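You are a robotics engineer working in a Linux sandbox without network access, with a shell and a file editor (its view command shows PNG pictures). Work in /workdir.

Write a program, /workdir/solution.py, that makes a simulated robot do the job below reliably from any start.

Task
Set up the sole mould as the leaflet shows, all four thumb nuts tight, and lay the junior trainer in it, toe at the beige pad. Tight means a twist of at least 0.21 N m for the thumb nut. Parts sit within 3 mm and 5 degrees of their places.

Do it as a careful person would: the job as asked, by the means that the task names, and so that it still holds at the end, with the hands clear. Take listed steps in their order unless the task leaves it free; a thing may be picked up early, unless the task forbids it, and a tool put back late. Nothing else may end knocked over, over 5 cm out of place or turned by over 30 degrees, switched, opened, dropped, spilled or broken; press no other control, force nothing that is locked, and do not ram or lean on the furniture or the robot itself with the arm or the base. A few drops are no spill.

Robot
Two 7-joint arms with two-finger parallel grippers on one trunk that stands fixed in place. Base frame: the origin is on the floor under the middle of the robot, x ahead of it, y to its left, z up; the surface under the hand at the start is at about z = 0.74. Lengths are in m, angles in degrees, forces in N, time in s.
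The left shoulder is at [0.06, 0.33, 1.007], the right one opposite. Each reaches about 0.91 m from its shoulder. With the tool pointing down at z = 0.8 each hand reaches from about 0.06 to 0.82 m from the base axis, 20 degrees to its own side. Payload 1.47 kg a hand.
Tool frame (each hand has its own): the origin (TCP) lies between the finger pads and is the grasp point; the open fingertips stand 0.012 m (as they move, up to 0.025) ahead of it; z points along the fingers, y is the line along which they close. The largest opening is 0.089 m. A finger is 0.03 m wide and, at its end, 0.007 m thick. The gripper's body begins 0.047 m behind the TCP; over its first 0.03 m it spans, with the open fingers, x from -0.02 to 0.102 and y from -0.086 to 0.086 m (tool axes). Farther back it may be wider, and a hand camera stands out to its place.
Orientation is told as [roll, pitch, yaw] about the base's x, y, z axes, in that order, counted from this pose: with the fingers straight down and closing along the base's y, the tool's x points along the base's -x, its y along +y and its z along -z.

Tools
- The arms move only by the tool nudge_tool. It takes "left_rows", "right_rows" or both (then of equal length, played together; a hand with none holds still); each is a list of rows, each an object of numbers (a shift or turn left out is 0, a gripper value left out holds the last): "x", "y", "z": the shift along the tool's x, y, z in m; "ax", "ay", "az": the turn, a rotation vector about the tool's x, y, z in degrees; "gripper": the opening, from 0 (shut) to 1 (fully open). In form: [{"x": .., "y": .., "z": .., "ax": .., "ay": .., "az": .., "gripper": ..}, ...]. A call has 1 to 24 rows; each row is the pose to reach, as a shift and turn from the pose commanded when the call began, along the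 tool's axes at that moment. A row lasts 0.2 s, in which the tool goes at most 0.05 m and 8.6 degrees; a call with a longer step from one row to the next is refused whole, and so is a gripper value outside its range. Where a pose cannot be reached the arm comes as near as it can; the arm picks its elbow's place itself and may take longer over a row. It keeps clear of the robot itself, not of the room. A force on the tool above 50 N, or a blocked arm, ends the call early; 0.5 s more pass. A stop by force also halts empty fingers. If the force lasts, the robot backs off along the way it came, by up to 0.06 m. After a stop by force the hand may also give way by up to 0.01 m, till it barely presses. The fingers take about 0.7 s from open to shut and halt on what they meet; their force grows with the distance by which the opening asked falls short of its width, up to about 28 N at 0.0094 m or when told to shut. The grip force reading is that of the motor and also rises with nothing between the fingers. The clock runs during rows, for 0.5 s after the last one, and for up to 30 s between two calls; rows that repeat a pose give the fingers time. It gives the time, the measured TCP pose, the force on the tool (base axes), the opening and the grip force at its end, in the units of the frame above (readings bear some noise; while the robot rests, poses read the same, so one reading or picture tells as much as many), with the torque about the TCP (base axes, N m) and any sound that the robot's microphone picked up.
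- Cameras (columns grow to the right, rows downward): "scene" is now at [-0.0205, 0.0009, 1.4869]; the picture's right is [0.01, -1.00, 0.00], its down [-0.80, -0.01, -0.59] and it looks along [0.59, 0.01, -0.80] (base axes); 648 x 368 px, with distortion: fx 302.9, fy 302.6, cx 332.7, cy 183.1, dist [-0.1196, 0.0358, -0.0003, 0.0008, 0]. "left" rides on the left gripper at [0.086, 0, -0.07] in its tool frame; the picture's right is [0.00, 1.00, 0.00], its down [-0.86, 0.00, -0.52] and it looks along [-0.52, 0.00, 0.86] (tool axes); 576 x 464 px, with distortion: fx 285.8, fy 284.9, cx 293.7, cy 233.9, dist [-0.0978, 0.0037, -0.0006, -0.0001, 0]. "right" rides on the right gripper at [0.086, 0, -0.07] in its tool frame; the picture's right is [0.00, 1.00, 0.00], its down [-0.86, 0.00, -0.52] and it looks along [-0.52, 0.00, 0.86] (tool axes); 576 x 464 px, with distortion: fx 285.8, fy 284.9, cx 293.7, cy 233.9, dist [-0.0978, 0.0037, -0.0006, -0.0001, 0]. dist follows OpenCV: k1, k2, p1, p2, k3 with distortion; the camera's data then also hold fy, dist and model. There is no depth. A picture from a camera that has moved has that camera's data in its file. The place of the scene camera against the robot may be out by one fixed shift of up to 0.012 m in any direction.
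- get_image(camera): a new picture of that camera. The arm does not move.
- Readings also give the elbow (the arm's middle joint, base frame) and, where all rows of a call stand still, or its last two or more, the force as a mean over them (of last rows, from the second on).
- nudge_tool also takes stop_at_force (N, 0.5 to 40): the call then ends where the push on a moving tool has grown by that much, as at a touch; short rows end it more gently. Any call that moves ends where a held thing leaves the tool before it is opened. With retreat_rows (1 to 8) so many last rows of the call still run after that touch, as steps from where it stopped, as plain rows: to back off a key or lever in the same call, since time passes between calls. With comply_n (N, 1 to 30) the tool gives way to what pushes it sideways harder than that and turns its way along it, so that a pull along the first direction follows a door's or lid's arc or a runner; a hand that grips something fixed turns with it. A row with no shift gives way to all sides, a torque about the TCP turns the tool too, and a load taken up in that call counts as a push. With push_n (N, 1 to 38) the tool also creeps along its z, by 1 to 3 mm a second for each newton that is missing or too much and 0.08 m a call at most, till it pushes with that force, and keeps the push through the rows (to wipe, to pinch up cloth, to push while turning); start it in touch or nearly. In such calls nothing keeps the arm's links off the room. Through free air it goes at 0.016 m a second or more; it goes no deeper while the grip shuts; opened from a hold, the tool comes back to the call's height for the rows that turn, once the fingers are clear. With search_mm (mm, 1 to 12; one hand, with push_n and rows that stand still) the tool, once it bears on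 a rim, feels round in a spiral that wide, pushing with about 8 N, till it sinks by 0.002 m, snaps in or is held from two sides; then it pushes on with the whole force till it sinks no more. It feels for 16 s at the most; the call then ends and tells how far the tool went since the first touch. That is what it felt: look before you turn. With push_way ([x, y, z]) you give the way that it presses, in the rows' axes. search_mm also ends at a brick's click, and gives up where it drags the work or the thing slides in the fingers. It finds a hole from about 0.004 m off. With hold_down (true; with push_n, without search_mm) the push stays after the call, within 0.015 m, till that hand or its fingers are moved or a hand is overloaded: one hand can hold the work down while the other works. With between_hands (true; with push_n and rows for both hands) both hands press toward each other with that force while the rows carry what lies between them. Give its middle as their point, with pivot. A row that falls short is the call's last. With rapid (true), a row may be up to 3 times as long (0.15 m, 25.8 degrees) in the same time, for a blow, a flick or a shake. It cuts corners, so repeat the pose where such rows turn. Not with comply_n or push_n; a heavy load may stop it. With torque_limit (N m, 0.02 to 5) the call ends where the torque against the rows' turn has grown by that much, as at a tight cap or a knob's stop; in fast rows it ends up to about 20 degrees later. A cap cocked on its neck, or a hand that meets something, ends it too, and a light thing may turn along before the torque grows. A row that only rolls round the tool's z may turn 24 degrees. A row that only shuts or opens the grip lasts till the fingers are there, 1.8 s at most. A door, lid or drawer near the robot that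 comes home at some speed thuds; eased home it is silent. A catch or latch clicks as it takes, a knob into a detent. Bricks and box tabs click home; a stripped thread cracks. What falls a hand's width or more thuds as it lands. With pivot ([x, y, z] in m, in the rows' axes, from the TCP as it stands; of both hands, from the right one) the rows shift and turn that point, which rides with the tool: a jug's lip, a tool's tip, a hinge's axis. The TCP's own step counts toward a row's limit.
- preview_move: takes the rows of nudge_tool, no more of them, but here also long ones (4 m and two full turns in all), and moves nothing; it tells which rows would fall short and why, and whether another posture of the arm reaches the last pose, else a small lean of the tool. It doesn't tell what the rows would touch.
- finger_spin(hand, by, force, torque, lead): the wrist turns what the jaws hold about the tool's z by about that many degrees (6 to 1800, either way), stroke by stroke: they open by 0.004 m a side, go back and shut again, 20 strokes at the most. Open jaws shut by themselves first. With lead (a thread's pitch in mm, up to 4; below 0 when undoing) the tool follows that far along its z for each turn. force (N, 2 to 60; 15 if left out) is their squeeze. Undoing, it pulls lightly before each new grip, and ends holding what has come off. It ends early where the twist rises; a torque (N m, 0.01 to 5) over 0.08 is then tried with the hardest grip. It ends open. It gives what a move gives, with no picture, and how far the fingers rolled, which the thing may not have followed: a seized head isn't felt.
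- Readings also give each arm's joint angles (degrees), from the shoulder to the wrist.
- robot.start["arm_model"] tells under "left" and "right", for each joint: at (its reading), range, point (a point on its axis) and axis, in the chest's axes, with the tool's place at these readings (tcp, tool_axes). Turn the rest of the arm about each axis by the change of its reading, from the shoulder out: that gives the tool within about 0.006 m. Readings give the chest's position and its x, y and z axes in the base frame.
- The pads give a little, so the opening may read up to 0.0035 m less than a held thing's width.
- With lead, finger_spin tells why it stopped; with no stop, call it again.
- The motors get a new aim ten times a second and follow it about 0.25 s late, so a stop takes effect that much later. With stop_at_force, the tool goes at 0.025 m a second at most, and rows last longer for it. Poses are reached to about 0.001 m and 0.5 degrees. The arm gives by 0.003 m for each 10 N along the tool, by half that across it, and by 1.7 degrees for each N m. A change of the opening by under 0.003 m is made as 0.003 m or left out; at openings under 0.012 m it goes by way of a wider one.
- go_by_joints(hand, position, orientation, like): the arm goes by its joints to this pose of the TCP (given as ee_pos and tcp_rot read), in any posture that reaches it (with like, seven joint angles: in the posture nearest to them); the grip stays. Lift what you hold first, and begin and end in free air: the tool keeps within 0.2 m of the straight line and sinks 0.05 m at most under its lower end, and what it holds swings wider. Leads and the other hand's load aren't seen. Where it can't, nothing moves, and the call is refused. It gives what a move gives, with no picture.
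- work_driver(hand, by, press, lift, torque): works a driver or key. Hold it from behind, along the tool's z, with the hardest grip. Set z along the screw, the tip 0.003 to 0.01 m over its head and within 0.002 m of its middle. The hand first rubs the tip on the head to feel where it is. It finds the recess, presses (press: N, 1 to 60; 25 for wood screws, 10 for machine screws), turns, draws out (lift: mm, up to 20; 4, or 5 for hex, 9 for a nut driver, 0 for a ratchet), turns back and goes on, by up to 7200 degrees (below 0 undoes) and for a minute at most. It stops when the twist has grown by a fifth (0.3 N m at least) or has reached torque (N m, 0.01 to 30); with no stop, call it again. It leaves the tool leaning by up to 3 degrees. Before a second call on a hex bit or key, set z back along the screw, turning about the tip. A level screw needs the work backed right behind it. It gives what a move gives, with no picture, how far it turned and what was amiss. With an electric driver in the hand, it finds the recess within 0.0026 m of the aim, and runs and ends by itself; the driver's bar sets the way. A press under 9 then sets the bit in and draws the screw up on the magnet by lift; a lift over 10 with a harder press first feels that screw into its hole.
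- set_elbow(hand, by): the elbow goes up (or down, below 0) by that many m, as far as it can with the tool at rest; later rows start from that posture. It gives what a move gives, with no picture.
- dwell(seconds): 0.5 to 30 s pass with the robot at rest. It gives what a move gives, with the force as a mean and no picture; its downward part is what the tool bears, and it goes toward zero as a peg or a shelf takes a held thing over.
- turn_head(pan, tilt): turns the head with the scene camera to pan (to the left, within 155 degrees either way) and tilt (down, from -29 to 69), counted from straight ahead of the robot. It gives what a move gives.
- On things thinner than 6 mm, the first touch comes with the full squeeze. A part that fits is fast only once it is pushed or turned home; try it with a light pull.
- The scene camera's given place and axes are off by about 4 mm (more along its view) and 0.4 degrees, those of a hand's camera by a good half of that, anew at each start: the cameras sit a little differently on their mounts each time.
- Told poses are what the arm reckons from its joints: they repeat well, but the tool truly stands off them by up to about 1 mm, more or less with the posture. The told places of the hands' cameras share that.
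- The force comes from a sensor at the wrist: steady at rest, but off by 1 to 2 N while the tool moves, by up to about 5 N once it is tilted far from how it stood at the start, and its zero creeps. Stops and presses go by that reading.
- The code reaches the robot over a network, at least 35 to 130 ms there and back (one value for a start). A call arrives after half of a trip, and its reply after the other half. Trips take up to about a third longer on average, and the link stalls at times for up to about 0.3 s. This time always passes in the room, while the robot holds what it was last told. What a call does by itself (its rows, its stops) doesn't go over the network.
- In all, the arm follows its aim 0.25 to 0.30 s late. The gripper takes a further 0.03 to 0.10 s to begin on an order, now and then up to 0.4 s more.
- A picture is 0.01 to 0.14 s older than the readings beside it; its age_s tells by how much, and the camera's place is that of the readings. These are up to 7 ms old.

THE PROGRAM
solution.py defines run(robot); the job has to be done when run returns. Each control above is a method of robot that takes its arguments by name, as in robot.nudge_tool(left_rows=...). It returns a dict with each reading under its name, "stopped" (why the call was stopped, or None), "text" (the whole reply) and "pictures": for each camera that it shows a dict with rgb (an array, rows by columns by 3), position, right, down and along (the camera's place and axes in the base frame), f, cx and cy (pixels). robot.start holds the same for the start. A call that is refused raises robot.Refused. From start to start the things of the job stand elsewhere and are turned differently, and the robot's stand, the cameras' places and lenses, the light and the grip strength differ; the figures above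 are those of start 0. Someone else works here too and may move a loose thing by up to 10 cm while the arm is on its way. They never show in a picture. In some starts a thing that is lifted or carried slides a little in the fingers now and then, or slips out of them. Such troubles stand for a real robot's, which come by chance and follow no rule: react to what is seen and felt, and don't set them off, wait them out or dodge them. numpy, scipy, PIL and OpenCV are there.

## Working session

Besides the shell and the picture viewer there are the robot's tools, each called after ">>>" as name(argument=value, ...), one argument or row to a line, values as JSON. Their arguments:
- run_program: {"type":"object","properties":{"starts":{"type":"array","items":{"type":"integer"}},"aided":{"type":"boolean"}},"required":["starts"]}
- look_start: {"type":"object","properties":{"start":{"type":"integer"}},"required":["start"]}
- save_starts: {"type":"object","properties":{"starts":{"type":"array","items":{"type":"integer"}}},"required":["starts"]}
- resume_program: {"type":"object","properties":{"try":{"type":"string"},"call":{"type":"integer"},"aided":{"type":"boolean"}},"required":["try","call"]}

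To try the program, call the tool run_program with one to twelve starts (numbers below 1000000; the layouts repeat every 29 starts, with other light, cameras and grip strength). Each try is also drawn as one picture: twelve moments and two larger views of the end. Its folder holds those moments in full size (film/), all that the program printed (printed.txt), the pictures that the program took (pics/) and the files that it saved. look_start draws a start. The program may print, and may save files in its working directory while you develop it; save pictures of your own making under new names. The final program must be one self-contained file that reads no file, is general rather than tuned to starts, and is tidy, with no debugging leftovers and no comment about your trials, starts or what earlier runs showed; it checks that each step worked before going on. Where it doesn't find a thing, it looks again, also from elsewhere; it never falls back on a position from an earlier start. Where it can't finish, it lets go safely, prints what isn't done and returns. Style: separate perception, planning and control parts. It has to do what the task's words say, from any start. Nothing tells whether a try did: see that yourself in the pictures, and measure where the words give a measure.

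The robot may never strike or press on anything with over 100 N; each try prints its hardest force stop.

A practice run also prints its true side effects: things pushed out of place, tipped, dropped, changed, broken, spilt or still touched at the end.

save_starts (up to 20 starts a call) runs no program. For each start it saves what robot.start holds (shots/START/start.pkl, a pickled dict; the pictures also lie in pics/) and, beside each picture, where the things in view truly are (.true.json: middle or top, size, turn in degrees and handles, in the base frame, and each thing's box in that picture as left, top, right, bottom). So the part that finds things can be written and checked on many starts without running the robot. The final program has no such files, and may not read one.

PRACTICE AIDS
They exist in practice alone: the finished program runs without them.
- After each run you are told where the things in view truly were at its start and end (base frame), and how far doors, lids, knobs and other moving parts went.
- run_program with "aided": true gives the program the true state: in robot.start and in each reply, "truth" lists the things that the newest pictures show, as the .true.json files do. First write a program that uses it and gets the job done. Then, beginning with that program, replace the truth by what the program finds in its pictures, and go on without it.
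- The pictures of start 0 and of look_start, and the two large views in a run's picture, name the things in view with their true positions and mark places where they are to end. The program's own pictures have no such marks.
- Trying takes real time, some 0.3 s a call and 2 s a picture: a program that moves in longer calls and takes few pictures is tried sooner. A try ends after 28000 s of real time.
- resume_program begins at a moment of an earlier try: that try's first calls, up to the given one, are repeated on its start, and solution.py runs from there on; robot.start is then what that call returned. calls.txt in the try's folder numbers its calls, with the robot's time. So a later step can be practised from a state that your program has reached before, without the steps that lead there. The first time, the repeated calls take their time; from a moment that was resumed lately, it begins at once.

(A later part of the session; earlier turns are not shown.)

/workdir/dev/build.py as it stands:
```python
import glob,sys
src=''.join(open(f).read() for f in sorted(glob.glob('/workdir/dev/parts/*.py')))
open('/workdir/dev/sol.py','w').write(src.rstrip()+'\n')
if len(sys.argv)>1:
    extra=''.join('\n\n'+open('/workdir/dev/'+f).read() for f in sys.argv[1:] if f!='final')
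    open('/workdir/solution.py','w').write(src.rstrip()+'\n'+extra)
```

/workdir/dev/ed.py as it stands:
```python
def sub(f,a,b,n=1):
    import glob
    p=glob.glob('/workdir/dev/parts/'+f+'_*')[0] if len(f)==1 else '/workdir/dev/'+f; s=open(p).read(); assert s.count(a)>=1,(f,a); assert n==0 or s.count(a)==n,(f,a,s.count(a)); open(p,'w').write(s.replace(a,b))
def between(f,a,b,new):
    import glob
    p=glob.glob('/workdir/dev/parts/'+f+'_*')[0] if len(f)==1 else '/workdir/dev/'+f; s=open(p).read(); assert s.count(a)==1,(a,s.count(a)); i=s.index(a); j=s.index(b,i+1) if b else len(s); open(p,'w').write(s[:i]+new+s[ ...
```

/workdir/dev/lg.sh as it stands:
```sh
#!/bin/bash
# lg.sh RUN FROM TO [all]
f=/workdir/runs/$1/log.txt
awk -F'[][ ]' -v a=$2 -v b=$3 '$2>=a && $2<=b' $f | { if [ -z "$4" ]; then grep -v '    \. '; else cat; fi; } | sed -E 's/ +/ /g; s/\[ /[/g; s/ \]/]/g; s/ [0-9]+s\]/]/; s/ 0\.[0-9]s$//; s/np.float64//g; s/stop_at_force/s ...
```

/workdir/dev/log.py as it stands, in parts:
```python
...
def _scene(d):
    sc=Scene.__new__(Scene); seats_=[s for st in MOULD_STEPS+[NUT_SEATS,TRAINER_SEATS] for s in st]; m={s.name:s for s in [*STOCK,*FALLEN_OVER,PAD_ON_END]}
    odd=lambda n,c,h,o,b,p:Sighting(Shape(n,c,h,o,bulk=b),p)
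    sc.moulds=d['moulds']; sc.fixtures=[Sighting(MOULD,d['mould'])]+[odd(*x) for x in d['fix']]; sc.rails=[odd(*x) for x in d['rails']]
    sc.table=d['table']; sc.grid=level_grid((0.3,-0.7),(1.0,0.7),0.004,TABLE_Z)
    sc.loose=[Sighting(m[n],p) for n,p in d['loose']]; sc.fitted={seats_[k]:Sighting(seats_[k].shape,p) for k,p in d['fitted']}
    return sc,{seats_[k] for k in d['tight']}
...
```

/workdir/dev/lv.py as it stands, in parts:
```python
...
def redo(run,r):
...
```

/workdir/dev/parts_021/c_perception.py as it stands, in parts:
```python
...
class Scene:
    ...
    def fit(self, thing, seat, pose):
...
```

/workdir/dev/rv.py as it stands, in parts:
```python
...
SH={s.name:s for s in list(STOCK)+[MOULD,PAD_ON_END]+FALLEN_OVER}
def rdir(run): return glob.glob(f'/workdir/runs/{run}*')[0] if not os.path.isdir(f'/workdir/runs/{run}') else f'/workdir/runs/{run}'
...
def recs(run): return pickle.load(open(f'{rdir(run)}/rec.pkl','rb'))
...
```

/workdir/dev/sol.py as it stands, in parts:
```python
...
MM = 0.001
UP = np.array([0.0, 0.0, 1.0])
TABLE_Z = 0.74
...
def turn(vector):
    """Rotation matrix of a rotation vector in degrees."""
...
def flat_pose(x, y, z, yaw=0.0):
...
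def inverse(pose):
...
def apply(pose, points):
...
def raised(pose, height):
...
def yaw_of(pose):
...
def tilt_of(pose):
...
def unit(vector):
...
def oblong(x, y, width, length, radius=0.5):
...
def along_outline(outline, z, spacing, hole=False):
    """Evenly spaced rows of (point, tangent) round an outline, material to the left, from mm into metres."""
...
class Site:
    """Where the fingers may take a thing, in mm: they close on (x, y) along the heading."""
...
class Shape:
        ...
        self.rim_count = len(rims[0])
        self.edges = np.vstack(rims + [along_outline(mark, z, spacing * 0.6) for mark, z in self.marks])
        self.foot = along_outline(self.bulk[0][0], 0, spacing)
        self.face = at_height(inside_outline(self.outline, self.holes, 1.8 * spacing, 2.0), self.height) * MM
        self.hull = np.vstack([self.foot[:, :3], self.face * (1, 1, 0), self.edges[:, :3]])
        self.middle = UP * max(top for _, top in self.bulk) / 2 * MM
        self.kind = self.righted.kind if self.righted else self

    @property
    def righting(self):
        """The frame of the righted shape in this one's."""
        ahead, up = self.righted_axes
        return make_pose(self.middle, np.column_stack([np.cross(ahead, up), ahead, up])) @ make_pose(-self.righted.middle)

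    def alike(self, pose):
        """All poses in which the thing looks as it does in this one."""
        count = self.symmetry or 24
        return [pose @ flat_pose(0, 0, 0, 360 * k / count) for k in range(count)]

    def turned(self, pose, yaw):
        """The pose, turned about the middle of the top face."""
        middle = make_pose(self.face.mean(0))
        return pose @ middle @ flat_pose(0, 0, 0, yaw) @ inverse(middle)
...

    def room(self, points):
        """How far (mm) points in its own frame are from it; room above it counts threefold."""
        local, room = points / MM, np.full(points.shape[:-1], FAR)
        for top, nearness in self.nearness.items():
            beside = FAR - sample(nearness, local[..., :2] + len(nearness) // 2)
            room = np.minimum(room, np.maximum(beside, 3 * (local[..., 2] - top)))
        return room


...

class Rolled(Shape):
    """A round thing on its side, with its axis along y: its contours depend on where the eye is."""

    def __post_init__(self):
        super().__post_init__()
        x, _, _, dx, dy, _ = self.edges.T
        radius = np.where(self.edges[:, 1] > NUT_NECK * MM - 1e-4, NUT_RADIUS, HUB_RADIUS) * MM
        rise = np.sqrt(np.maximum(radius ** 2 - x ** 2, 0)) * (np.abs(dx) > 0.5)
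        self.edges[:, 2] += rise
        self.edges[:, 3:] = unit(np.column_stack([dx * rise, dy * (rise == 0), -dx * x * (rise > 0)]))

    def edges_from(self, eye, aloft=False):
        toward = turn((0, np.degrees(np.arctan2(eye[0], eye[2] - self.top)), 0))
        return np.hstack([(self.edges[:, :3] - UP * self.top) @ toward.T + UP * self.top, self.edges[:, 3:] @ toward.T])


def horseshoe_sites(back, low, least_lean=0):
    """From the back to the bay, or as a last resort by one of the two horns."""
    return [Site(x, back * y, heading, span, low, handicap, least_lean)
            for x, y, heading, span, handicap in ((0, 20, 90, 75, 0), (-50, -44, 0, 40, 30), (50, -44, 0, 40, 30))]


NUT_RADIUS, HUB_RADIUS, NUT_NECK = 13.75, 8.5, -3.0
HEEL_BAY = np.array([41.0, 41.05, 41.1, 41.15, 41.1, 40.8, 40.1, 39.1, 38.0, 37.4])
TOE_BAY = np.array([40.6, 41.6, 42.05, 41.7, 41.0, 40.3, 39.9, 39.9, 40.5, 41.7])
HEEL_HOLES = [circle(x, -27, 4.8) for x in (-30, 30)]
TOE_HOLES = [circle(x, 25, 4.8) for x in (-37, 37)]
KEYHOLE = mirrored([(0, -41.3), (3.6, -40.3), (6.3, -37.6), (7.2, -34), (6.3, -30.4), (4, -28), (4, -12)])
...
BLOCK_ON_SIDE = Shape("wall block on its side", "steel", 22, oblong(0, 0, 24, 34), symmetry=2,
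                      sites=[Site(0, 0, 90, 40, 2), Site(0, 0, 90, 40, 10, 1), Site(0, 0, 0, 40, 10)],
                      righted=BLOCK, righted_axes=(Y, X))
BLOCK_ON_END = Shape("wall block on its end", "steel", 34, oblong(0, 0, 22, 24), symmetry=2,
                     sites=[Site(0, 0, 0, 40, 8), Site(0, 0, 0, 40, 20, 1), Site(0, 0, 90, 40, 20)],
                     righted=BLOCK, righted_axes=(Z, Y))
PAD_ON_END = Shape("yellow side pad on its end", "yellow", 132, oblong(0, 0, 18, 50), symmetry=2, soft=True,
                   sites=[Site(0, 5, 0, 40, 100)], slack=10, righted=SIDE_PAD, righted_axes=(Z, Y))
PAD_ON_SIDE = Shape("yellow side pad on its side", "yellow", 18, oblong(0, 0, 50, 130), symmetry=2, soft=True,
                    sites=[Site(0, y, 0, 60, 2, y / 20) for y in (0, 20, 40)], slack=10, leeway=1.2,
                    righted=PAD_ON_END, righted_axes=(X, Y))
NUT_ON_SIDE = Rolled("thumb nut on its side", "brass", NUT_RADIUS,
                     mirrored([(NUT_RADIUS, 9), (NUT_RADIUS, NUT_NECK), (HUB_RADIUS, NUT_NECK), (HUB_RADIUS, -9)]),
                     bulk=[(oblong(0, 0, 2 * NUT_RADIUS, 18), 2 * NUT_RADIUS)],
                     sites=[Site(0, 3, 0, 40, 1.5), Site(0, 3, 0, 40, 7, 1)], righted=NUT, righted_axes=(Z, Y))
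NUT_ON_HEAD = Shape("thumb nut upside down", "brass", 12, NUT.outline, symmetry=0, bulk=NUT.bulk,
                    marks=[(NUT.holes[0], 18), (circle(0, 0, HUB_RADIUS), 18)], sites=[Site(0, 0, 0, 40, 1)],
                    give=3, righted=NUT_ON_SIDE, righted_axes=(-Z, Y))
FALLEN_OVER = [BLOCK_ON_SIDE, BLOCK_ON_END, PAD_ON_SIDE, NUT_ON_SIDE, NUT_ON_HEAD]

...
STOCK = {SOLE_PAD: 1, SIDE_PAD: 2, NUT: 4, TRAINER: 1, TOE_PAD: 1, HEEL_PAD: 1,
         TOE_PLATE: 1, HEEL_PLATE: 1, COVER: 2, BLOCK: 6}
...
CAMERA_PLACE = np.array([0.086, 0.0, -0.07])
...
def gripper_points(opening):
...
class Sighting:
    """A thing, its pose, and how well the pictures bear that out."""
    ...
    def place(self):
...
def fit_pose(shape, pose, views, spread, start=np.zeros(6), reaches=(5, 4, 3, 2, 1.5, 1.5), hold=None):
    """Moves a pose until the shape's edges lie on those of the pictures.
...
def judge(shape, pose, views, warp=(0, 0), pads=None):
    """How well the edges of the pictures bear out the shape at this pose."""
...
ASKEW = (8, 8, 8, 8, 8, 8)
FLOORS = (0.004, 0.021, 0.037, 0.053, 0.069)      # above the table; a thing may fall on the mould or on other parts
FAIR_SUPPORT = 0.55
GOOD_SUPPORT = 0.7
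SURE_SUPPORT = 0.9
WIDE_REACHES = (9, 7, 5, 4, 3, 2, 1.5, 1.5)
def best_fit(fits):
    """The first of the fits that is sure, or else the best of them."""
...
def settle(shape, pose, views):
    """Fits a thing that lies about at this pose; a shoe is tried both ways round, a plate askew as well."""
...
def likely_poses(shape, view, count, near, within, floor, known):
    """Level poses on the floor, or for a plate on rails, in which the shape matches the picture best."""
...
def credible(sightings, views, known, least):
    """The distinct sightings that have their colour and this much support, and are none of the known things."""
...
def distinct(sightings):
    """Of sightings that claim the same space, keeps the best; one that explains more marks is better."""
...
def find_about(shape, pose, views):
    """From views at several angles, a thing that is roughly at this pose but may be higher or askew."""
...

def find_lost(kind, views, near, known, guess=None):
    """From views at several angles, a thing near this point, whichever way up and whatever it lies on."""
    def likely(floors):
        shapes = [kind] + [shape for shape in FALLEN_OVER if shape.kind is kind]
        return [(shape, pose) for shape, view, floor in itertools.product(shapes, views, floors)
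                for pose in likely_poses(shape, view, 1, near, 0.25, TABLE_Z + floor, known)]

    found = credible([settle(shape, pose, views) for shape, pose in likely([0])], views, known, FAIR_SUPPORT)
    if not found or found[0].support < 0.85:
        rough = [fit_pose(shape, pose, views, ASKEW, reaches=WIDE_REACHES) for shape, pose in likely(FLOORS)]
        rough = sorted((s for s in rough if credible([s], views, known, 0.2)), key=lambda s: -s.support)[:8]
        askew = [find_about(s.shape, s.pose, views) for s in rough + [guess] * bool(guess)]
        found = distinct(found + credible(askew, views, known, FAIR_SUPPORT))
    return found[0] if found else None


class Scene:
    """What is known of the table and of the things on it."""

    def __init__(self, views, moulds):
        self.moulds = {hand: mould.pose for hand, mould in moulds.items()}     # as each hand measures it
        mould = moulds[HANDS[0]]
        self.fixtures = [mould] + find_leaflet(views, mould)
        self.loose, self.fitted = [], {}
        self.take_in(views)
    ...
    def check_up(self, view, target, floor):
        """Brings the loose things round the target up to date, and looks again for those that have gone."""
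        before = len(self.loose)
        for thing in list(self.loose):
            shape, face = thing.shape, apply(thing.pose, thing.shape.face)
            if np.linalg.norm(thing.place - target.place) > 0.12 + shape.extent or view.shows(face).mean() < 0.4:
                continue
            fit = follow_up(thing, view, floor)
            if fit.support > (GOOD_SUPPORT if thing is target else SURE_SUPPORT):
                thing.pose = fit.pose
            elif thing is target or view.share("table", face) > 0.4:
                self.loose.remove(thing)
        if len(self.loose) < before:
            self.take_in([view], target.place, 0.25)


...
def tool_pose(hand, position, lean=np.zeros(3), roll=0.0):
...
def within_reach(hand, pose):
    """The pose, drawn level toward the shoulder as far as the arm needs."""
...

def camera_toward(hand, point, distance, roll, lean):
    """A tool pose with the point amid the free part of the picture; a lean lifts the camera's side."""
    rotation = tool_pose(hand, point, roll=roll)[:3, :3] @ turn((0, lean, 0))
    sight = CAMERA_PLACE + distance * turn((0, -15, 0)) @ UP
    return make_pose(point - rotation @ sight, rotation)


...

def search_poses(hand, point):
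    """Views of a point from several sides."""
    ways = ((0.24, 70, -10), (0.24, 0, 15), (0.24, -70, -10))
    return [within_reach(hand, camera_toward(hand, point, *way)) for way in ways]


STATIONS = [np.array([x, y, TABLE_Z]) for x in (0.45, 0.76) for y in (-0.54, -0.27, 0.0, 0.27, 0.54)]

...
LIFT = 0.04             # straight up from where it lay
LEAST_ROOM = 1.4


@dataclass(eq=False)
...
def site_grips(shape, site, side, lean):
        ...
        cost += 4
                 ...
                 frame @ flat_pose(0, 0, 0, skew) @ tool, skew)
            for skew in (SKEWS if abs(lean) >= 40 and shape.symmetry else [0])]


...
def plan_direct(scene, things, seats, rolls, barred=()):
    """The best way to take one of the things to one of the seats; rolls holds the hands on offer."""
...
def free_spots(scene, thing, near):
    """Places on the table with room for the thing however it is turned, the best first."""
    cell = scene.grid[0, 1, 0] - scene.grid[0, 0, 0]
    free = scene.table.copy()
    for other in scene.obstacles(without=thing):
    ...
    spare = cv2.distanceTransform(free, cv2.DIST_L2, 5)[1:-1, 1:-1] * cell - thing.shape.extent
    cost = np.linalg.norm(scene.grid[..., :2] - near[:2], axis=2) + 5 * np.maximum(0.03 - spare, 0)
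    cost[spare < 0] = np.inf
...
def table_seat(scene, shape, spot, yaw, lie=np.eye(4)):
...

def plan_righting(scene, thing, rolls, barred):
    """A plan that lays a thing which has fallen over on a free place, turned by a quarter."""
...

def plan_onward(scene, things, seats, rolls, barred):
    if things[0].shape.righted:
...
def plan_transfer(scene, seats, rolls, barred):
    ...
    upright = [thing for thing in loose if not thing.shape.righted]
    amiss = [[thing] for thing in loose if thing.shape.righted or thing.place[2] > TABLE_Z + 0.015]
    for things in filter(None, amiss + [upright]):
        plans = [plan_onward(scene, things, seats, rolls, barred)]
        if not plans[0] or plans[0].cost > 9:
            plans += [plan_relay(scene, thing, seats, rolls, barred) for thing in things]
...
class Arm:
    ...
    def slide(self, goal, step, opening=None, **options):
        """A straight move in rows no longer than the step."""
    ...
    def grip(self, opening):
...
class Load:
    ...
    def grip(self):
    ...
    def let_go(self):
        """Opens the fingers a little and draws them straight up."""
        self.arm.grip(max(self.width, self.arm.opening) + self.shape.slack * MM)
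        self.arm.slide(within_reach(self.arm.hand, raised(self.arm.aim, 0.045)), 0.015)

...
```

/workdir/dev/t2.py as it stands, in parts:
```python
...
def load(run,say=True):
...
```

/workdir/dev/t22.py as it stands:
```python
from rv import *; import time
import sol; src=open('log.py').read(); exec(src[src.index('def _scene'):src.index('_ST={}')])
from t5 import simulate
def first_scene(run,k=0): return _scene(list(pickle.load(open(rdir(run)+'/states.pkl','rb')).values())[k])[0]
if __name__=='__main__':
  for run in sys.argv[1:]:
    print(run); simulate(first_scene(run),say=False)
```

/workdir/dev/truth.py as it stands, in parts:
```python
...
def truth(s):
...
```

View /workdir/tmp/a.png

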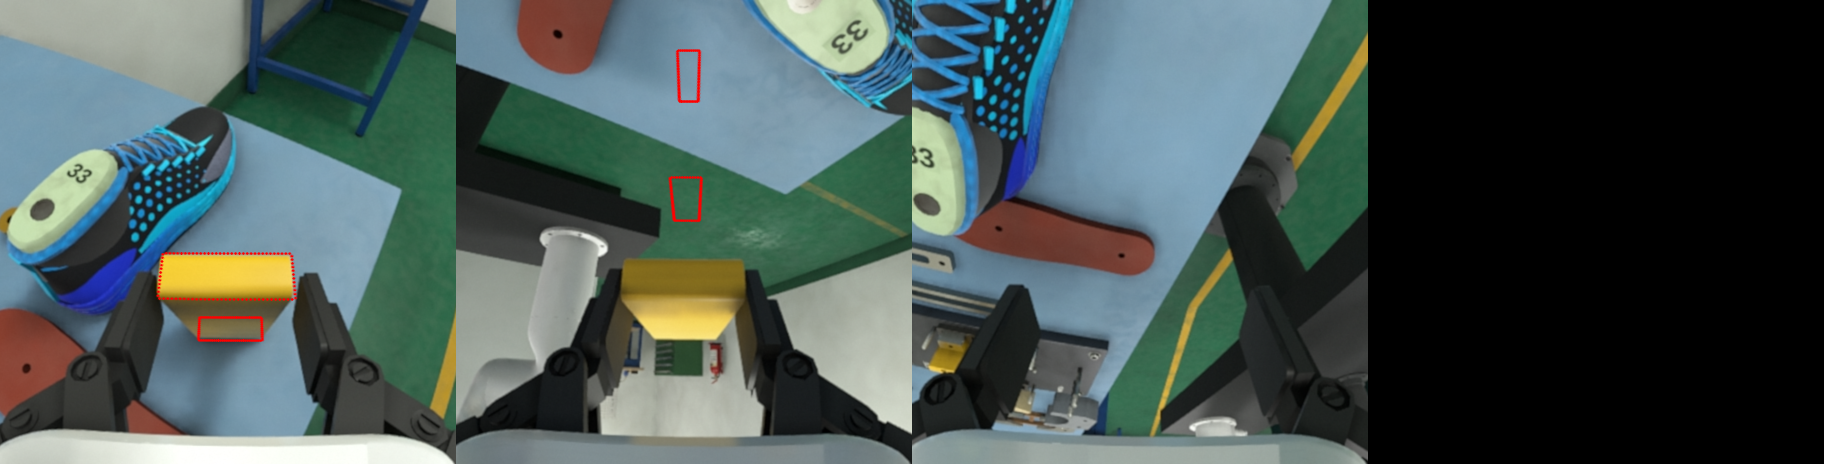

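```bash
cd /workdir/dev; cp -r parts parts_023; cat > /tmp/e1.py <<'E'
from ed import *
sub('f','''        """Opens the fingers a little and draws them straight up."""
        self.arm.grip(max(self.width, self.arm.opening) + self.shape.slack * MM)
        self.arm.slide(within_reach(self.arm.hand, raised(self.arm.aim, 0.045)), 0.015)''','''        """Opens the fingers a little and draws them straight up, past the thing's top."""
        arm = self.arm
        overlap = apply(self.pose, self.shape.hull)[:, 2].max() - apply(arm.aim, gripper_points(self.width))[:, 2].min()
        arm.grip(max(self.width, arm.opening) + self.shape.slack * MM)
        arm.slide(within_reach(arm.hand, raised(arm.aim, max(overlap + 0.01, 0.045))), 0.015)'''.replace('overlap','depth'))
between('b','class Rolled(Shape):','def horseshoe_sites','''class Rolled(Shape):
    """A nut on its side, with its head toward +y: its contours depend on where the eye is."""

    def __post_init__(self):
        super().__post_init__()
        head = along_outline(oblong(0, (9 + NUT_NECK) / 2, 2 * NUT_RADIUS, 9 - NUT_NECK), self.height, 1.5)
        self.edges, head = self.arched(self.edges), self.arched(head)
        underside = head[head[:, 1] > 0.0089] * (1, 1, -1, 1, 1, -1) + (0, 0, 2 * self.top, 0, 0, 0)
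        self.head_on = np.resize(np.vstack([head, underside]), self.edges.shape)

    @staticmethod
    def arched(edges):
        """Flat edges, with those across the axis bent up into half circles."""
        x, y, z, dx, dy, _ = edges.T
        radius = np.where(y > NUT_NECK * MM - 1e-4, NUT_RADIUS, HUB_RADIUS) * MM
        rise = np.sqrt(np.maximum(radius ** 2 - x ** 2, 0)) * (np.abs(dx) > 0.5)
        tangent = unit(np.column_stack([dx * rise, dy * (rise == 0), -dx * x * (rise > 0)]))
        return np.column_stack([x, y, z + rise, tangent])

    def edges_from(self, eye, aloft=False):
        middle, sight = UP * self.top, unit(eye - UP * self.top)
        edges = self.head_on if sight[1] > 0.5 else self.edges      # the head may hide the hub
        toward = turn((0, np.degrees(np.arctan2(sight[0], sight[2])), 0))
        return np.hstack([(edges[:, :3] - middle) @ toward.T + middle, edges[:, 3:] @ toward.T])


''')
sub('b','FALLEN_OVER = [BLOCK_ON_SIDE, BLOCK_ON_END, PAD_ON_SIDE, NUT_ON_SIDE, NUT_ON_HEAD]','FALLEN_OVER = [BLOCK_ON_SIDE, BLOCK_ON_END, PAD_ON_SIDE, PAD_ON_END, NUT_ON_SIDE, NUT_ON_HEAD]')
sub('b','''sites=[Site(0, y, 0, 60, 2, y / 20) for y in (0, 20, 40)], slack=10, leeway=1.2,
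                    righted=PAD_ON_END, righted_axes=(X, Y))''','''sites=[Site(0, y, 0, 60, low, y / 20 + low - 2) for y in (0, 20, 40) for low in (2, 9)],
                    slack=10, leeway=1.2, righted=PAD_ON_END, righted_axes=(X, Y))''')
sub('e','if abs(lean) >= 40 and shape.symmetry else [0])]','if abs(lean) >= 40 and shape.symmetry and not shape.righted else [0])]')
sub('d','''def camera_toward(hand, point, distance, roll, lean):
    """A tool pose with the point amid the free part of the picture; a lean lifts the camera's side."""
    rotation = tool_pose(hand, point, roll=roll)[:3, :3] @ turn((0, lean, 0))
    sight = CAMERA_PLACE + distance * turn((0, -15, 0)) @ UP''','''def camera_toward(hand, point, distance, roll, lean, pitch=15):
    """A tool pose in which the camera sees the point at this pitch from the tool; a lean lifts the camera's side."""
    rotation = tool_pose(hand, point, roll=roll)[:3, :3] @ turn((0, lean, 0))
    sight = CAMERA_PLACE + distance * turn((0, -pitch, 0)) @ UP''')
between('d','def search_poses','STATIONS =','''def search_poses(hand, point):
    """Views of a point from three sides."""
    return [within_reach(hand, camera_toward(hand, point, 0.29, roll, 4, pitch=24)) for roll in (120, 0, -120)]


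''')
sub('e','''5 * np.maximum(0.03 - spare, 0)''','''5 * np.maximum(wanted - spare, 0)''')
sub('e','''    cell = scene.grid[0, 1, 0] - scene.grid[0, 0, 0]
    free = scene.table.copy()''','''    cell, wanted = scene.grid[0, 1, 0] - scene.grid[0, 0, 0], 0.07 if thing.shape.righted else 0.03
    free = scene.table.copy()''')
between('e','def plan_righting','def plan_onward','''def plan_righting(scene, thing, rolls, barred, spots=None):
    """A plan that lays a thing which has fallen over on a free place, turned by a quarter toward upright."""
    shape, near = thing.shape, np.array([0.57, np.copysign(0.3, thing.place[1]), TABLE_Z])

    def leads_on(spot, yaw):
        onward = plan_righting(scene, Sighting(shape.righted, flat_pose(*spot, yaw)), rolls, (), [spot])
        return onward and onward.cost < AWKWARD

    for spot in spots or itertools.islice(free_spots(scene, thing, near), 12):
        seats = [table_seat(scene, shape, spot, yaw, inverse(shape.righting)) for yaw in range(0, 360, 30)
                 if not shape.righted.righted or leads_on(spot, yaw)]
        if plan := seats and plan_direct(scene, [thing], seats, rolls, barred):
            return plan
    return None


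''')
sub('e','plans[0].cost > 9:','plans[0].cost > AWKWARD:')
sub('e','LEAST_ROOM = 1.4\n','LEAST_ROOM = 1.4\nAWKWARD = 9             # a cost above which another way is sought\n')
between('c','def find_lost','class Scene','''def seconded(sighting, views):
    """The sighting with no more support than two views give it, since one alone does not tell its height."""
    singly = [judge(sighting.shape, sighting.pose, [view], sighting.warp) for view in views]
    sighting.support = min(sighting.support, sorted(one.support * (one.shown > 0.55) for one in singly)[-2])
    return sighting


def find_lost(kind, views, near, known, guess=None):
    """From views at several angles, a thing near this point, whichever way up and whatever it lies on."""
    def likely(floors):
        shapes = [kind] + [shape for shape in FALLEN_OVER if shape.kind is kind]
        return [(shape, pose) for shape, view, floor in itertools.product(shapes, views, floors)
                for pose in likely_poses(shape, view, 1, near, 0.25, TABLE_Z + floor, known)]

    def sound(sightings, least):
        return credible([seconded(sighting, views) for sighting in sightings], views, known, least)

    found = sound((settle(shape, pose, views) for shape, pose in likely([0])), GOOD_SUPPORT)
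    if not found or found[0].support < 0.85:
        rough = [fit_pose(shape, pose, views, ASKEW, reaches=WIDE_REACHES) for shape, pose in likely(FLOORS)]
        rough = sorted((s for s in rough if sound([s], 0.15)), key=lambda s: -s.support)[:8]
        askew = [find_about(s.shape, s.pose, views) for s in rough + [guess] * bool(guess)]
        found = distinct(found + sound(askew, GOOD_SUPPORT))
    return found[0] if found else None


''')
sub('c','''            if fit.support > (GOOD_SUPPORT if thing is target else SURE_SUPPORT):''','''            needed = FAIR_SUPPORT if thing.amiss else GOOD_SUPPORT
            if fit.support > (needed if thing is target else SURE_SUPPORT):''')
sub('c','''    def room(self, points):
        return self.shape.room''','''    @property
    def amiss(self):
        """Whether it has fallen over or lies on something."""
        return bool(self.shape.righted) or self.place[2] > TABLE_Z + (0.025 if self.shape.tilts else 0.015)

    def room(self, points):
        return self.shape.room''')
sub('e','''    amiss = [[thing] for thing in loose if thing.shape.righted or thing.place[2] > TABLE_Z + 0.015]
    for things in filter(None, amiss + [upright]):''','''    for things in filter(None, [[thing] for thing in loose if thing.amiss] + [upright]):''')
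sub('log.py','[*STOCK,*FALLEN_OVER,PAD_ON_END]','[*STOCK,*FALLEN_OVER]')
E
./py /tmp/e1.py; python3 build.py; ./py cv_.py 023_start0:296,307 023_start6:455,465,380,382,422 023_start9:345,398; cat > al.py <<'E'
from lv import *
# all recorded searches again, against the truth
for run in sys.argv[1:]:
    for r in recs(run):
        if r['kind']!='lost': continue
        V,s,dt=redo(run,r); T=[t for v in r['views'] for t in v['truth'] or [] if t['name']==r['shape'] and 'centre' in t]
        def err(sh,P): 
            c=apply(P,SH[sh].middle); return min([np.linalg.norm(c-t['centre'])*1000 for t in T] or [-1])
        print(run[4:],r['n'],r['shape'][-5:],'was','%s %.0f'%(r['got'][0][-8:],err(*r['got'])) if r['got'] else None,'| now',*((s.shape.name[-8:],(s.place*1000).round(),'t%.0f s%.2f err %.0f'%(tilt_of(s.pose),s.support,err(s.shape.name,s.pose))) if s else ('none',)),'%.0fs'%dt,flush=True)
E
(./py al.py 023_start0 023_start2 > /tmp/al0.txt 2>&1 & ./py al.py 023_start6 023_start9 > /tmp/al1.txt 2>&1; wait); cat /tmp/al0.txt /tmp/al1.txt | cut -c1-110
```

```text
023_start0 296 check thumb nut on its side sup 0.87 [-0.62 -0.84 -0.42] share 0.00
023_start0 307 check thumb nut on its side sup 0.80 [-0.3  -0.05 -0.01] share 0.02
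023_start6 455 check thumb nut on its side sup 0.97 [ 0.36 -0.43  0.11] share 0.00
023_start6 465 check thumb nut on its side sup 0.88 [ 0.39 -0.35 -0.01] share 0.00
023_start6 380 check thumb nut on its side sup 0.97 [ 0.14 -0.29 -0.01] share 0.01
023_start6 382 check thumb nut on its side sup 0.97 [-0.01  0.52  0.  ] share 0.04
023_start6 422 check thumb nut on its side sup 0.92 [-0.16  0.4   0.01] share 0.78
023_start9 345 check thumb nut on its side sup 0.93 [-0.44  0.4  -0.02] share 0.00
023_start9 398 check thumb nut on its side sup 0.95 [-0.84 -1.29 -0.2 ] share 0.00
start0 65 block was ll block 2 | now ll block [567. 404. 740.] t0 s0.96 err 2 4s
start0 101 block was ll block 2 | now ll block [748. 332. 740.] t0 s0.98 err 2 3s
start0 138 block was ll block 1 | now ll block [589.  91. 758.] t1 s0.91 err 1 20s
start0 177 e pad was side pad 52 | now side pad [ 465. -132.  763.] t6 s0.58 err 52 9s
start0 186 e pad was None | now none 7s
start0 193 e pad was its side 1 | now its side [539.  25. 768.] t23 s0.87 err 1 11s
start0 213 e pad was side pad 49 | now side pad [ 462. -134.  760.] t5 s0.65 err 49 9s
start0 223 e pad was None | now none 8s
start0 230 e pad was None | now  its end [445. -81. 767.] t14 s0.68 err 124 10s
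start0 237 e pad was None | now none 5s
start0 257 b nut was ide down 129 | now ide down [ 802. -328.  740.] t0 s0.93 err 129 0s
start0 294 b nut was its side 475 | now its side [512. 204. 740.] t0 s0.86 err 475 1s
start0 303 b nut was its side 475 | now its side [512. 204. 740.] t0 s0.93 err 475 1s
start0 314 b nut was its side 475 | now its side [512. 204. 741.] t0 s0.92 err 475 1s
start0 327 b nut was its side 475 | now its side [512. 204. 740.] t0 s0.94 err 475 1s
start0 336 b nut was its side 475 | now its side [512. 204. 740.] t0 s0.92 err 475 1s
start0 347 b nut was its side 475 | now its side [512. 204. 740.] t0 s0.93 err 475 1s
start0 358 b nut was its side 475 | now its side [512. 204. 740.] t0 s0.96 err 475 1s
start0 369 b nut was its side 475 | now its side [512. 204. 740.] t0 s0.93 err 475 1s
start0 380 b nut was its side 475 | now its side [512. 204. 740.] t0 s0.93 err 475 1s
start0 393 b nut was its side 475 | now its side [512. 204. 740.] t0 s0.95 err 475 1s
start0 402 b nut was its side 475 | now its side [512. 204. 741.] t0 s0.96 err 475 1s
start0 411 b nut was its side 475 | now its side [512. 204. 740.] t0 s0.92 err 475 1s
start0 424 b nut was its side 475 | now its side [512. 204. 740.] t0 s0.94 err 475 1s
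start0 433 b nut was its side 475 | now its side [512. 204. 741.] t0 s0.93 err 475 1s
start0 444 b nut was its side 475 | now its side [512. 204. 741.] t0 s0.93 err 475 1s
start2 59 block was ll block 41 | now ll block [536. 578. 760.] t5 s0.88 err 41 22s
start2 68 block was ll block 0 | now ll block [584. 455. 758.] t1 s1.00 err 0 15s
start2 104 block was ll block 1 | now ll block [651. 157. 758.] t1 s0.97 err 1 19s
start2 140 block was ll block 1 | now ll block [712. 580. 740.] t0 s0.97 err 1 2s
start2 177 e pad was side pad 1 | now side pad [492. -66. 744.] t4 s1.00 err 1 6s
start2 216 e pad was side pad 1 | now side pad [495.  58. 808.] t0 s0.98 err 1 8s
start2 253 b nut was humb nut -1 | now humb nut [ 643. -143.  742.] t10 s0.97 err -1 9s
start2 291 b nut was its side -1 | now its side [390. 180. 758.] t7 s0.58 err -1 12s
start2 299 b nut was humb nut 192 | now humb nut [812. -60. 774.] t7 s0.69 err 192 10s
start2 308 b nut was humb nut 336 | now humb nut [593. 182. 776.] t23 s1.00 err 336 8s
start2 345 b nut was ide down 442 | now ide down [798. -52. 740.] t0 s0.89 err 442 0s
start2 385 b nut was humb nut 95 | now humb nut [388.  48. 798.] t4 s0.91 err 95 11s
start2 394 b nut was humb nut -1 | now humb nut [565. 235. 740.] t0 s0.66 err -1 13s
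start6 60 block was ll block 22 | now ll block [736. 165. 752.] t3 s0.97 err 22 26s
start6 82 block was ll block 22 | now ll block [735. 164. 752.] t4 s0.91 err 22 24s
start6 102 block was ll block 1 | now ll block [673. 185. 740.] t0 s1.00 err 1 3s
start6 141 block was ll block 31 | now ll block [673. 158. 755.] t4 s0.91 err 31 21s
start6 141 block was its side 6 | now its side [572. 142. 735.] t4 s0.92 err 6 22s
start6 150 block was ll block 43 | now ll block [ 492. -104.  740.] t0 s0.90 err 43 3s
start6 188 e pad was side pad 1 | now side pad [556. -41. 767.] t9 s0.96 err 1 6s
start6 228 e pad was its side 4 | now its side [548.  46. 763.] t2 s0.66 err 4 8s
start6 249 e pad was its side 1 | now its side [536.  41. 768.] t23 s0.98 err 1 8s
start6 267 e pad was its side 1 | now its side [524.  52. 769.] t28 s0.98 err 1 7s
start6 287 e pad was None | now  its end [511.  21. 799.] t15 s0.59 err 84 8s
start6 294 e pad was None | now none 8s
start6 300 e pad was None | now none 1s
start6 322 b nut was humb nut -1 | now humb nut [519. -72. 782.] t0 s0.95 err -1 11s
start6 360 b nut was ide down -1 | now ide down [447. -54. 759.] t1 s0.95 err -1 11s
start6 397 b nut was ide down -1 | now ide down [ 571. -243.  740.] t0 s0.89 err -1 0s
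start6 417 b nut was its side -1 | now its side [ 597. -366.  740.] t0 s0.88 err -1 1s
start6 461 b nut was its side -1 | now its side [ 503. -147.  740.] t0 s0.92 err -1 1s
start6 471 b nut was its side -1 | now its side [ 503. -146.  740.] t0 s0.91 err -1 1s
start6 479 b nut was its side -1 | now its side [ 503. -146.  740.] t0 s0.91 err -1 1s
start6 489 b nut was its side -1 | now its side [ 503. -147.  740.] t0 s0.90 err -1 1s
start9 59 block was ll block 1 | now ll block [642. 189. 740.] t0 s0.96 err 1 3s
start9 95 block was ll block 1 | now ll block [720.  93. 758.] t1 s0.88 err 1 23s
start9 136 block was ll block 0 | now ll block [551.  37. 758.] t1 s0.98 err 0 17s
start9 180 e pad was side pad 2 | now side pad [526. -81. 746.] t5 s0.99 err 2 8s
start9 219 e pad was its side 2 | now its side [ 500. -164.  740.] t0 s0.99 err 2 1s
start9 242 e pad was None | now none 2s
start9 248 e pad was side pad 94 | now side pad [591. -82. 793.] t4 s0.97 err 94 1s
start9 259 e pad was None | now  its end [ 643. -117.  755.] t21 s0.61 err 111 4s
start9 266 e pad was side pad 359 | now side pad [308. 188. 767.] t30 s0.60 err 359 7s
start9 279 e pad was None | now none 1s
start9 285 e pad was side pad 47 | now side pad [598.  50. 777.] t3 s1.00 err 47 4s
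start9 293 e pad was None | now none 5s
start9 300 e pad was None | now none 5s
start9 306 e pad was None | now none 6s
start9 329 b nut was its side 1 | now its side [462. -15. 759.] t4 s0.92 err 1 10s
start9 353 b nut was humb nut 226 | now humb nut [662. -40. 758.] t28 s1.00 err 226 9s
start9 364 b nut was humb nut 60 | now humb nut [ 730. -203.  771.] t8 s0.58 err 60 9s
start9 372 b nut was ide down 165 | now ide down [526.  39. 779.] t6 s0.62 err 165 9s
start9 381 b nut was its side 1 | now its side [523. 200. 740.] t2 s0.86 err 1 10s
start9 404 b nut was its side 0 | now its side [519. 200. 740.] t0 s0.89 err 0 1s
start9 456 b nut was ide down 1 | now ide down [442. 203. 739.] t0 s0.87 err 1 11s
start9 494 b nut was ide down 386 | now ide down [816. -33. 740.] t0 s0.85 err 386 1sTraceback (most recent call last):
  File "/tmp/e1.py", line 48, in <module>
    between('d','def search_poses','STATIONS =','''def search_poses(hand, point):
    ~~~~~~~^^^^^^^^^^^^^^^^^^^^^^^^^^^^^^^^^^^^^^^^^^^^^^^^^^^^^^^^^^^^^^^^^^^^^^
        """Views of a point from three sides."""
        ^^^^^^^^^^^^^^^^^^^^^^^^^^^^^^^^^^^^^^^^
    ...<2 lines>...
    
    
    ''')
    ^^^^
  File "/workdir/dev/ed.py", line 6, in between
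    p=glob.glob('/workdir/dev/parts/'+f+'_*')[0] if len(f)==1 else '/workdir/dev/'+f; s=open(p).read(); assert s.count(a)==1,(a,s.count(a)); i=s.index(a); j=s.index(b,i+1) if b else len(s); open(p,'w').write(s[:i]+new+s[j:])
                                                                                                                                                             ~~~~~~~^^^^^^^
ValueError: substring not found
```

```bash
cd /workdir/dev; tail -5 parts/d_kin.py; python3 - <<'E'
s=open('/tmp/e1.py').read()
i=s.index("between('d','def search_poses'")
s='from ed import *\n'+s[i:].replace("'STATIONS =',","None,",1)
open('/tmp/e2.py','w').write(s)
E
./py /tmp/e2.py; python3 build.py; sed -i "s/^        V,s,dt=redo(run,r);/        if (run[-1],r['n']>303 and r['n']<450)==('0',True) or (run[-1]=='6' and r['n']>465): continue\n        V,s,dt=redo(run,r);/" al.py; (./py al.py 023_start0 023_start2 > /tmp/al0b.txt 2>&1 & ./py al.py 023_start6 023_start9 > /tmp/al1b.txt 2>&1; wait); cat /tmp/al0b.txt /tmp/al1b.txt | awk '{print}' | sed -E 's/start//; s/ (e pad|b nut|block) was//; s/ [0-9]+s$//; s/ +/ /g' | cut -c1-80
```

```text
    """Views of a point from several sides."""
    ways = ((0.24, 70, -10), (0.24, 0, 15), (0.24, -70, -10))
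    return [within_reach(hand, camera_toward(hand, point, *way)) for way in ways]


0 65 ll block 2 | now ll block [567. 404. 740.] t0 s0.92 err 2
0 101 ll block 2 | now ll block [748. 332. 740.] t0 s0.97 err 2
0 138 ll block 1 | now ll block [589. 91. 758.] t1 s0.84 err 1
0 177 side pad 52 | now none
0 186 None | now none
0 193 its side 1 | now its side [539. 25. 768.] t23 s0.87 err 1
0 213 side pad 49 | now none
0 223 None | now none
0 230 None | now none
0 237 None | now none
0 257 ide down 129 | now none
0 294 its side 475 | now its side [512. 204. 740.] t0 s0.85 err 475
0 303 its side 475 | now its side [512. 204. 740.] t0 s0.92 err 475
2 59 ll block 41 | now none
2 68 ll block 0 | now ll block [584. 455. 758.] t1 s0.99 err 0
2 104 ll block 1 | now ll block [651. 157. 758.] t1 s0.97 err 1
2 140 ll block 1 | now ll block [712. 580. 740.] t0 s0.97 err 1
2 177 side pad 1 | now side pad [492. -66. 744.] t4 s0.99 err 1
2 216 side pad 1 | now side pad [495. 58. 808.] t0 s0.98 err 1
2 253 humb nut -1 | now humb nut [ 643. -143. 742.] t10 s0.95 err -1
2 291 its side -1 | now none
2 299 humb nut 192 | now none
2 308 humb nut 336 | now none
2 345 ide down 442 | now none
2 385 humb nut 95 | now its side [528. 258. 782.] t2 s0.91 err 171
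2 394 humb nut -1 | now none
6 60 ll block 22 | now its side [571. 137. 740.] t4 s0.87 err 2
6 82 ll block 22 | now its side [571. 137. 740.] t5 s0.84 err 2
6 102 ll block 1 | now ll block [673. 185. 740.] t0 s1.00 err 1
6 141 ll block 31 | now its side [ 542. -177. 739.] t5 s0.84 err 2
6 141 its side 6 | now its side [ 542. -177. 739.] t5 s0.84 err 2
6 150 ll block 43 | now none
6 188 side pad 1 | now side pad [556. -41. 767.] t9 s0.95 err 1
6 228 its side 4 | now none
6 249 its side 1 | now its side [536. 41. 768.] t23 s0.98 err 1
6 267 its side 1 | now its side [524. 52. 769.] t28 s0.98 err 1
6 287 None | now none
6 294 None | now none
6 300 None | now none
6 322 humb nut -1 | now none
6 360 ide down -1 | now ide down [447. -54. 759.] t1 s0.95 err -1
6 397 ide down -1 | now ide down [ 571. -243. 740.] t0 s0.87 err -1
6 417 its side -1 | now its side [ 597. -366. 740.] t0 s0.87 err -1
6 461 its side -1 | now its side [ 503. -147. 740.] t0 s0.88 err -1
9 59 ll block 1 | now ll block [642. 189. 740.] t0 s0.96 err 1
9 95 ll block 1 | now ll block [720. 93. 758.] t1 s0.86 err 1
9 136 ll block 0 | now ll block [551. 37. 758.] t1 s0.98 err 0
9 180 side pad 2 | now side pad [526. -81. 746.] t5 s0.99 err 2
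9 219 its side 2 | now its side [ 500. -164. 740.] t0 s0.99 err 2
9 242 None | now none
9 248 side pad 94 | now none
9 259 None | now none
9 266 side pad 359 | now none
9 279 None | now none
9 285 side pad 47 | now none
9 293 None | now none
9 300 None | now none
9 306 None | now none
9 329 its side 1 | now its side [462. -15. 759.] t4 s0.92 err 1
9 353 humb nut 226 | now its side [523. 200. 740.] t0 s0.83 err 1
9 364 humb nut 60 | now none
9 372 ide down 165 | now none
9 381 its side 1 | now its side [523. 200. 740.] t2 s0.83 err 1
9 404 its side 0 | now its side [519. 200. 740.] t0 s0.87 err 0
9 456 ide down 1 | now ide down [442. 203. 739.] t0 s0.84 err 1
9 494 ide down 386 | now ide down [816. -33. 740.] t0 s0.86 err 386
```

```bash
cd /workdir/dev; cat > /tmp/s1.py <<'E'
from t22 import *; from t22 import _scene
ST=pickle.load(open(rdir('023_start2')+'/states.pkl','rb')); print(list(ST))
sc=_scene(ST[361])[0]
for t in sc.loose: 
    if t.place[1]>0.1: print(t.shape.name,(t.place*1000).round(),round(yaw_of(t.pose)))
for run,n in (('023_start6',287),('023_start6',294),('023_start0',230),('023_start0',177),('023_start6',228)):
    r=[r for r in recs(run) if r['kind']=='lost' and r['n']==n][-1]
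    print(n,{(tuple(np.round(np.array(t['centre'])*1000)),t.get('yaw'),t.get('tilt')) for v in r['views'] for t in v['truth'] or [] if t['name']==r['shape']})
E
./py /tmp/s1.py | sed 's/np.float64//g'; W=175 ./lg.sh 023_start2 372 377 all | sed -E 's/T \[[^]]*\]//' | cut -c1-150; NEAR=1 H=0.12 SZ=260 ./py lv.py 023_start6:287,228 023_start0:230,177
```

```text
[38, 59, 68, 84, 104, 120, 140, 156, 177, 194, 216, 232, 253, 269, 291, 299, 308, 324, 345, 361, 385, 394, 395]
beige toe pad [620. 286. 740.] 87
grey heel pad [417. 312. 740.] -77
toe clamp plate [593. 449. 751.] 27
heel clamp plate [410. 526. 751.] 103
wall block [529. 615. 740.] 49
wall block [732. 274. 740.] 31
wall block [772. 125. 740.] 27
thumb nut [593. 182. 776.] 0
287 {(((555.0), (-44.0), (783.0)), -90.0, 0), (((506.0), (65.0), (783.0)), -167.0, 92)}
294 {(((555.0), (-44.0), (783.0)), -90.0, 0), (((506.0), (65.0), (783.0)), -167.0, 92)}
230 {(((433.0), (-170.0), (765.0)), -87.0, 0), (((551.0), (10.0), (784.0)), 56.0, 96)}
177 {(((539.0), (28.0), (776.0)), 89.0, 113), (((433.0), (-170.0), (765.0)), -87.0, 0)}
228 {(((555.0), (-44.0), (783.0)), -90.0, 0), (((548.0), (45.0), (776.0)), -90.0, 65)}
[372] . r 24 [528.7 232.3 852.3] F [0.6, 0.5, -1.6]  w 0.0276 21.2 j [16 60 51 70 -36 50 -21] 
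[373] . r 3 [524.4 255.7 821.5] F [0.4, 0.8, -1.1]  w 0.0276 20.7 j [20 66 50 66 -38 47 -27] 
[374] . r 13 {'saf': 4.5} [524.5 255.8 811.5] F [0.2, 0.5, -1.4]  w 0.0276 20.7 j [19 67 52 66 -40 47 -27] STOP stopped in row 5 (right hand): force
[375] . r 1 [523.6 255.9 811.2] F [0.3, 1.0, -0.7]  w 0.0336 0.1 j [19 67 52 66 -40 46 -27] 
[376] . r 4 [524.3 255.8 856.2] F [0.6, 0.5, -0.8]  w 0.0336 0.0 j [19 64 53 65 -38 51 -27] 
[377] rest thumb nut on its side NONE goal 
```

View /workdir/tmp/a.png

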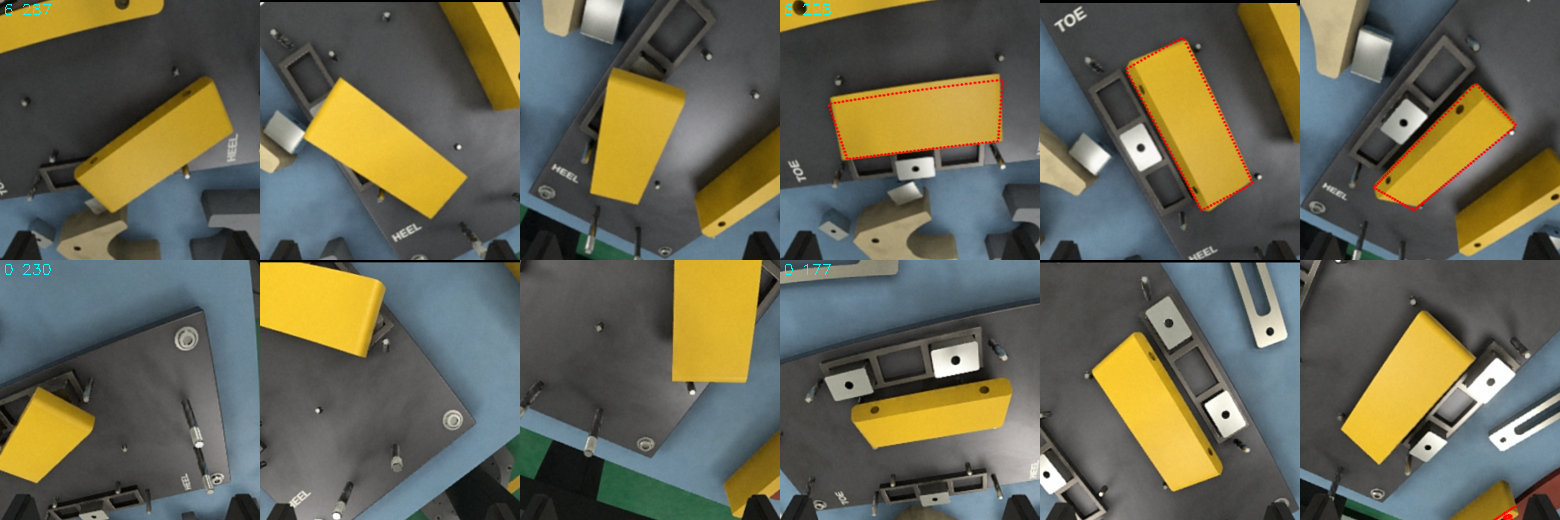

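```bash
cd /workdir/dev; cat > /tmp/s2.py <<'E'
from rv import *
T=pickle.load(open(rdir('023_start2')+'/truth.pkl','rb'))
last=None
for n,c,y,t in T['beige toe pad']:
    if last is None or np.linalg.norm(np.array(c)-last)>0.002: print(n,np.round(np.array(c)*1000),y,t); last=np.array(c)
    ln=n
E
./py /tmp/s2.py; cat > /tmp/e3.py <<'E'
from ed import *
between('c','def find_about','def seconded','''def find_about(shape, pose, views):
    """From views at several angles, a thing that is roughly at this pose but may be higher or askew."""
    starts = [(0, 0, z, x, y, 0) for x, y in ((0, 0), (11, 0), (-11, 0), (0, 11), (0, -11)) for z in (0, 6, -6, 12)]
    best = Sighting(shape, pose)
    while best.support < SURE_SUPPORT:
        fit = best_fit(fit_pose(shape, best.pose, views, ASKEW, start, WIDE_REACHES) for start in starts)
        if fit.support < best.support + 0.02:
            break
        best = fit
    return best


''')
E
./py /tmp/e3.py; python3 build.py; (REDO=1 ./py lv.py 023_start6:287,228,294 & REDO=1 ./py lv.py 023_start0:230,177,186,213; wait)
```

```text
5 [619. 286. 761.] 87.0 0
86 [565. 301. 761.] 88.0 0
023_start6 287 none 15s
023_start6 228 yellow side pad on its side [548.  48. 768.] 90 25 1.0 14s
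023_start6 294 none 14s
023_start0 230 none 16s
023_start0 177 yellow side pad on its side [539.  25. 767.] 89 23 0.86 13s
023_start0 186 none 9s
023_start0 213 none 14s
```

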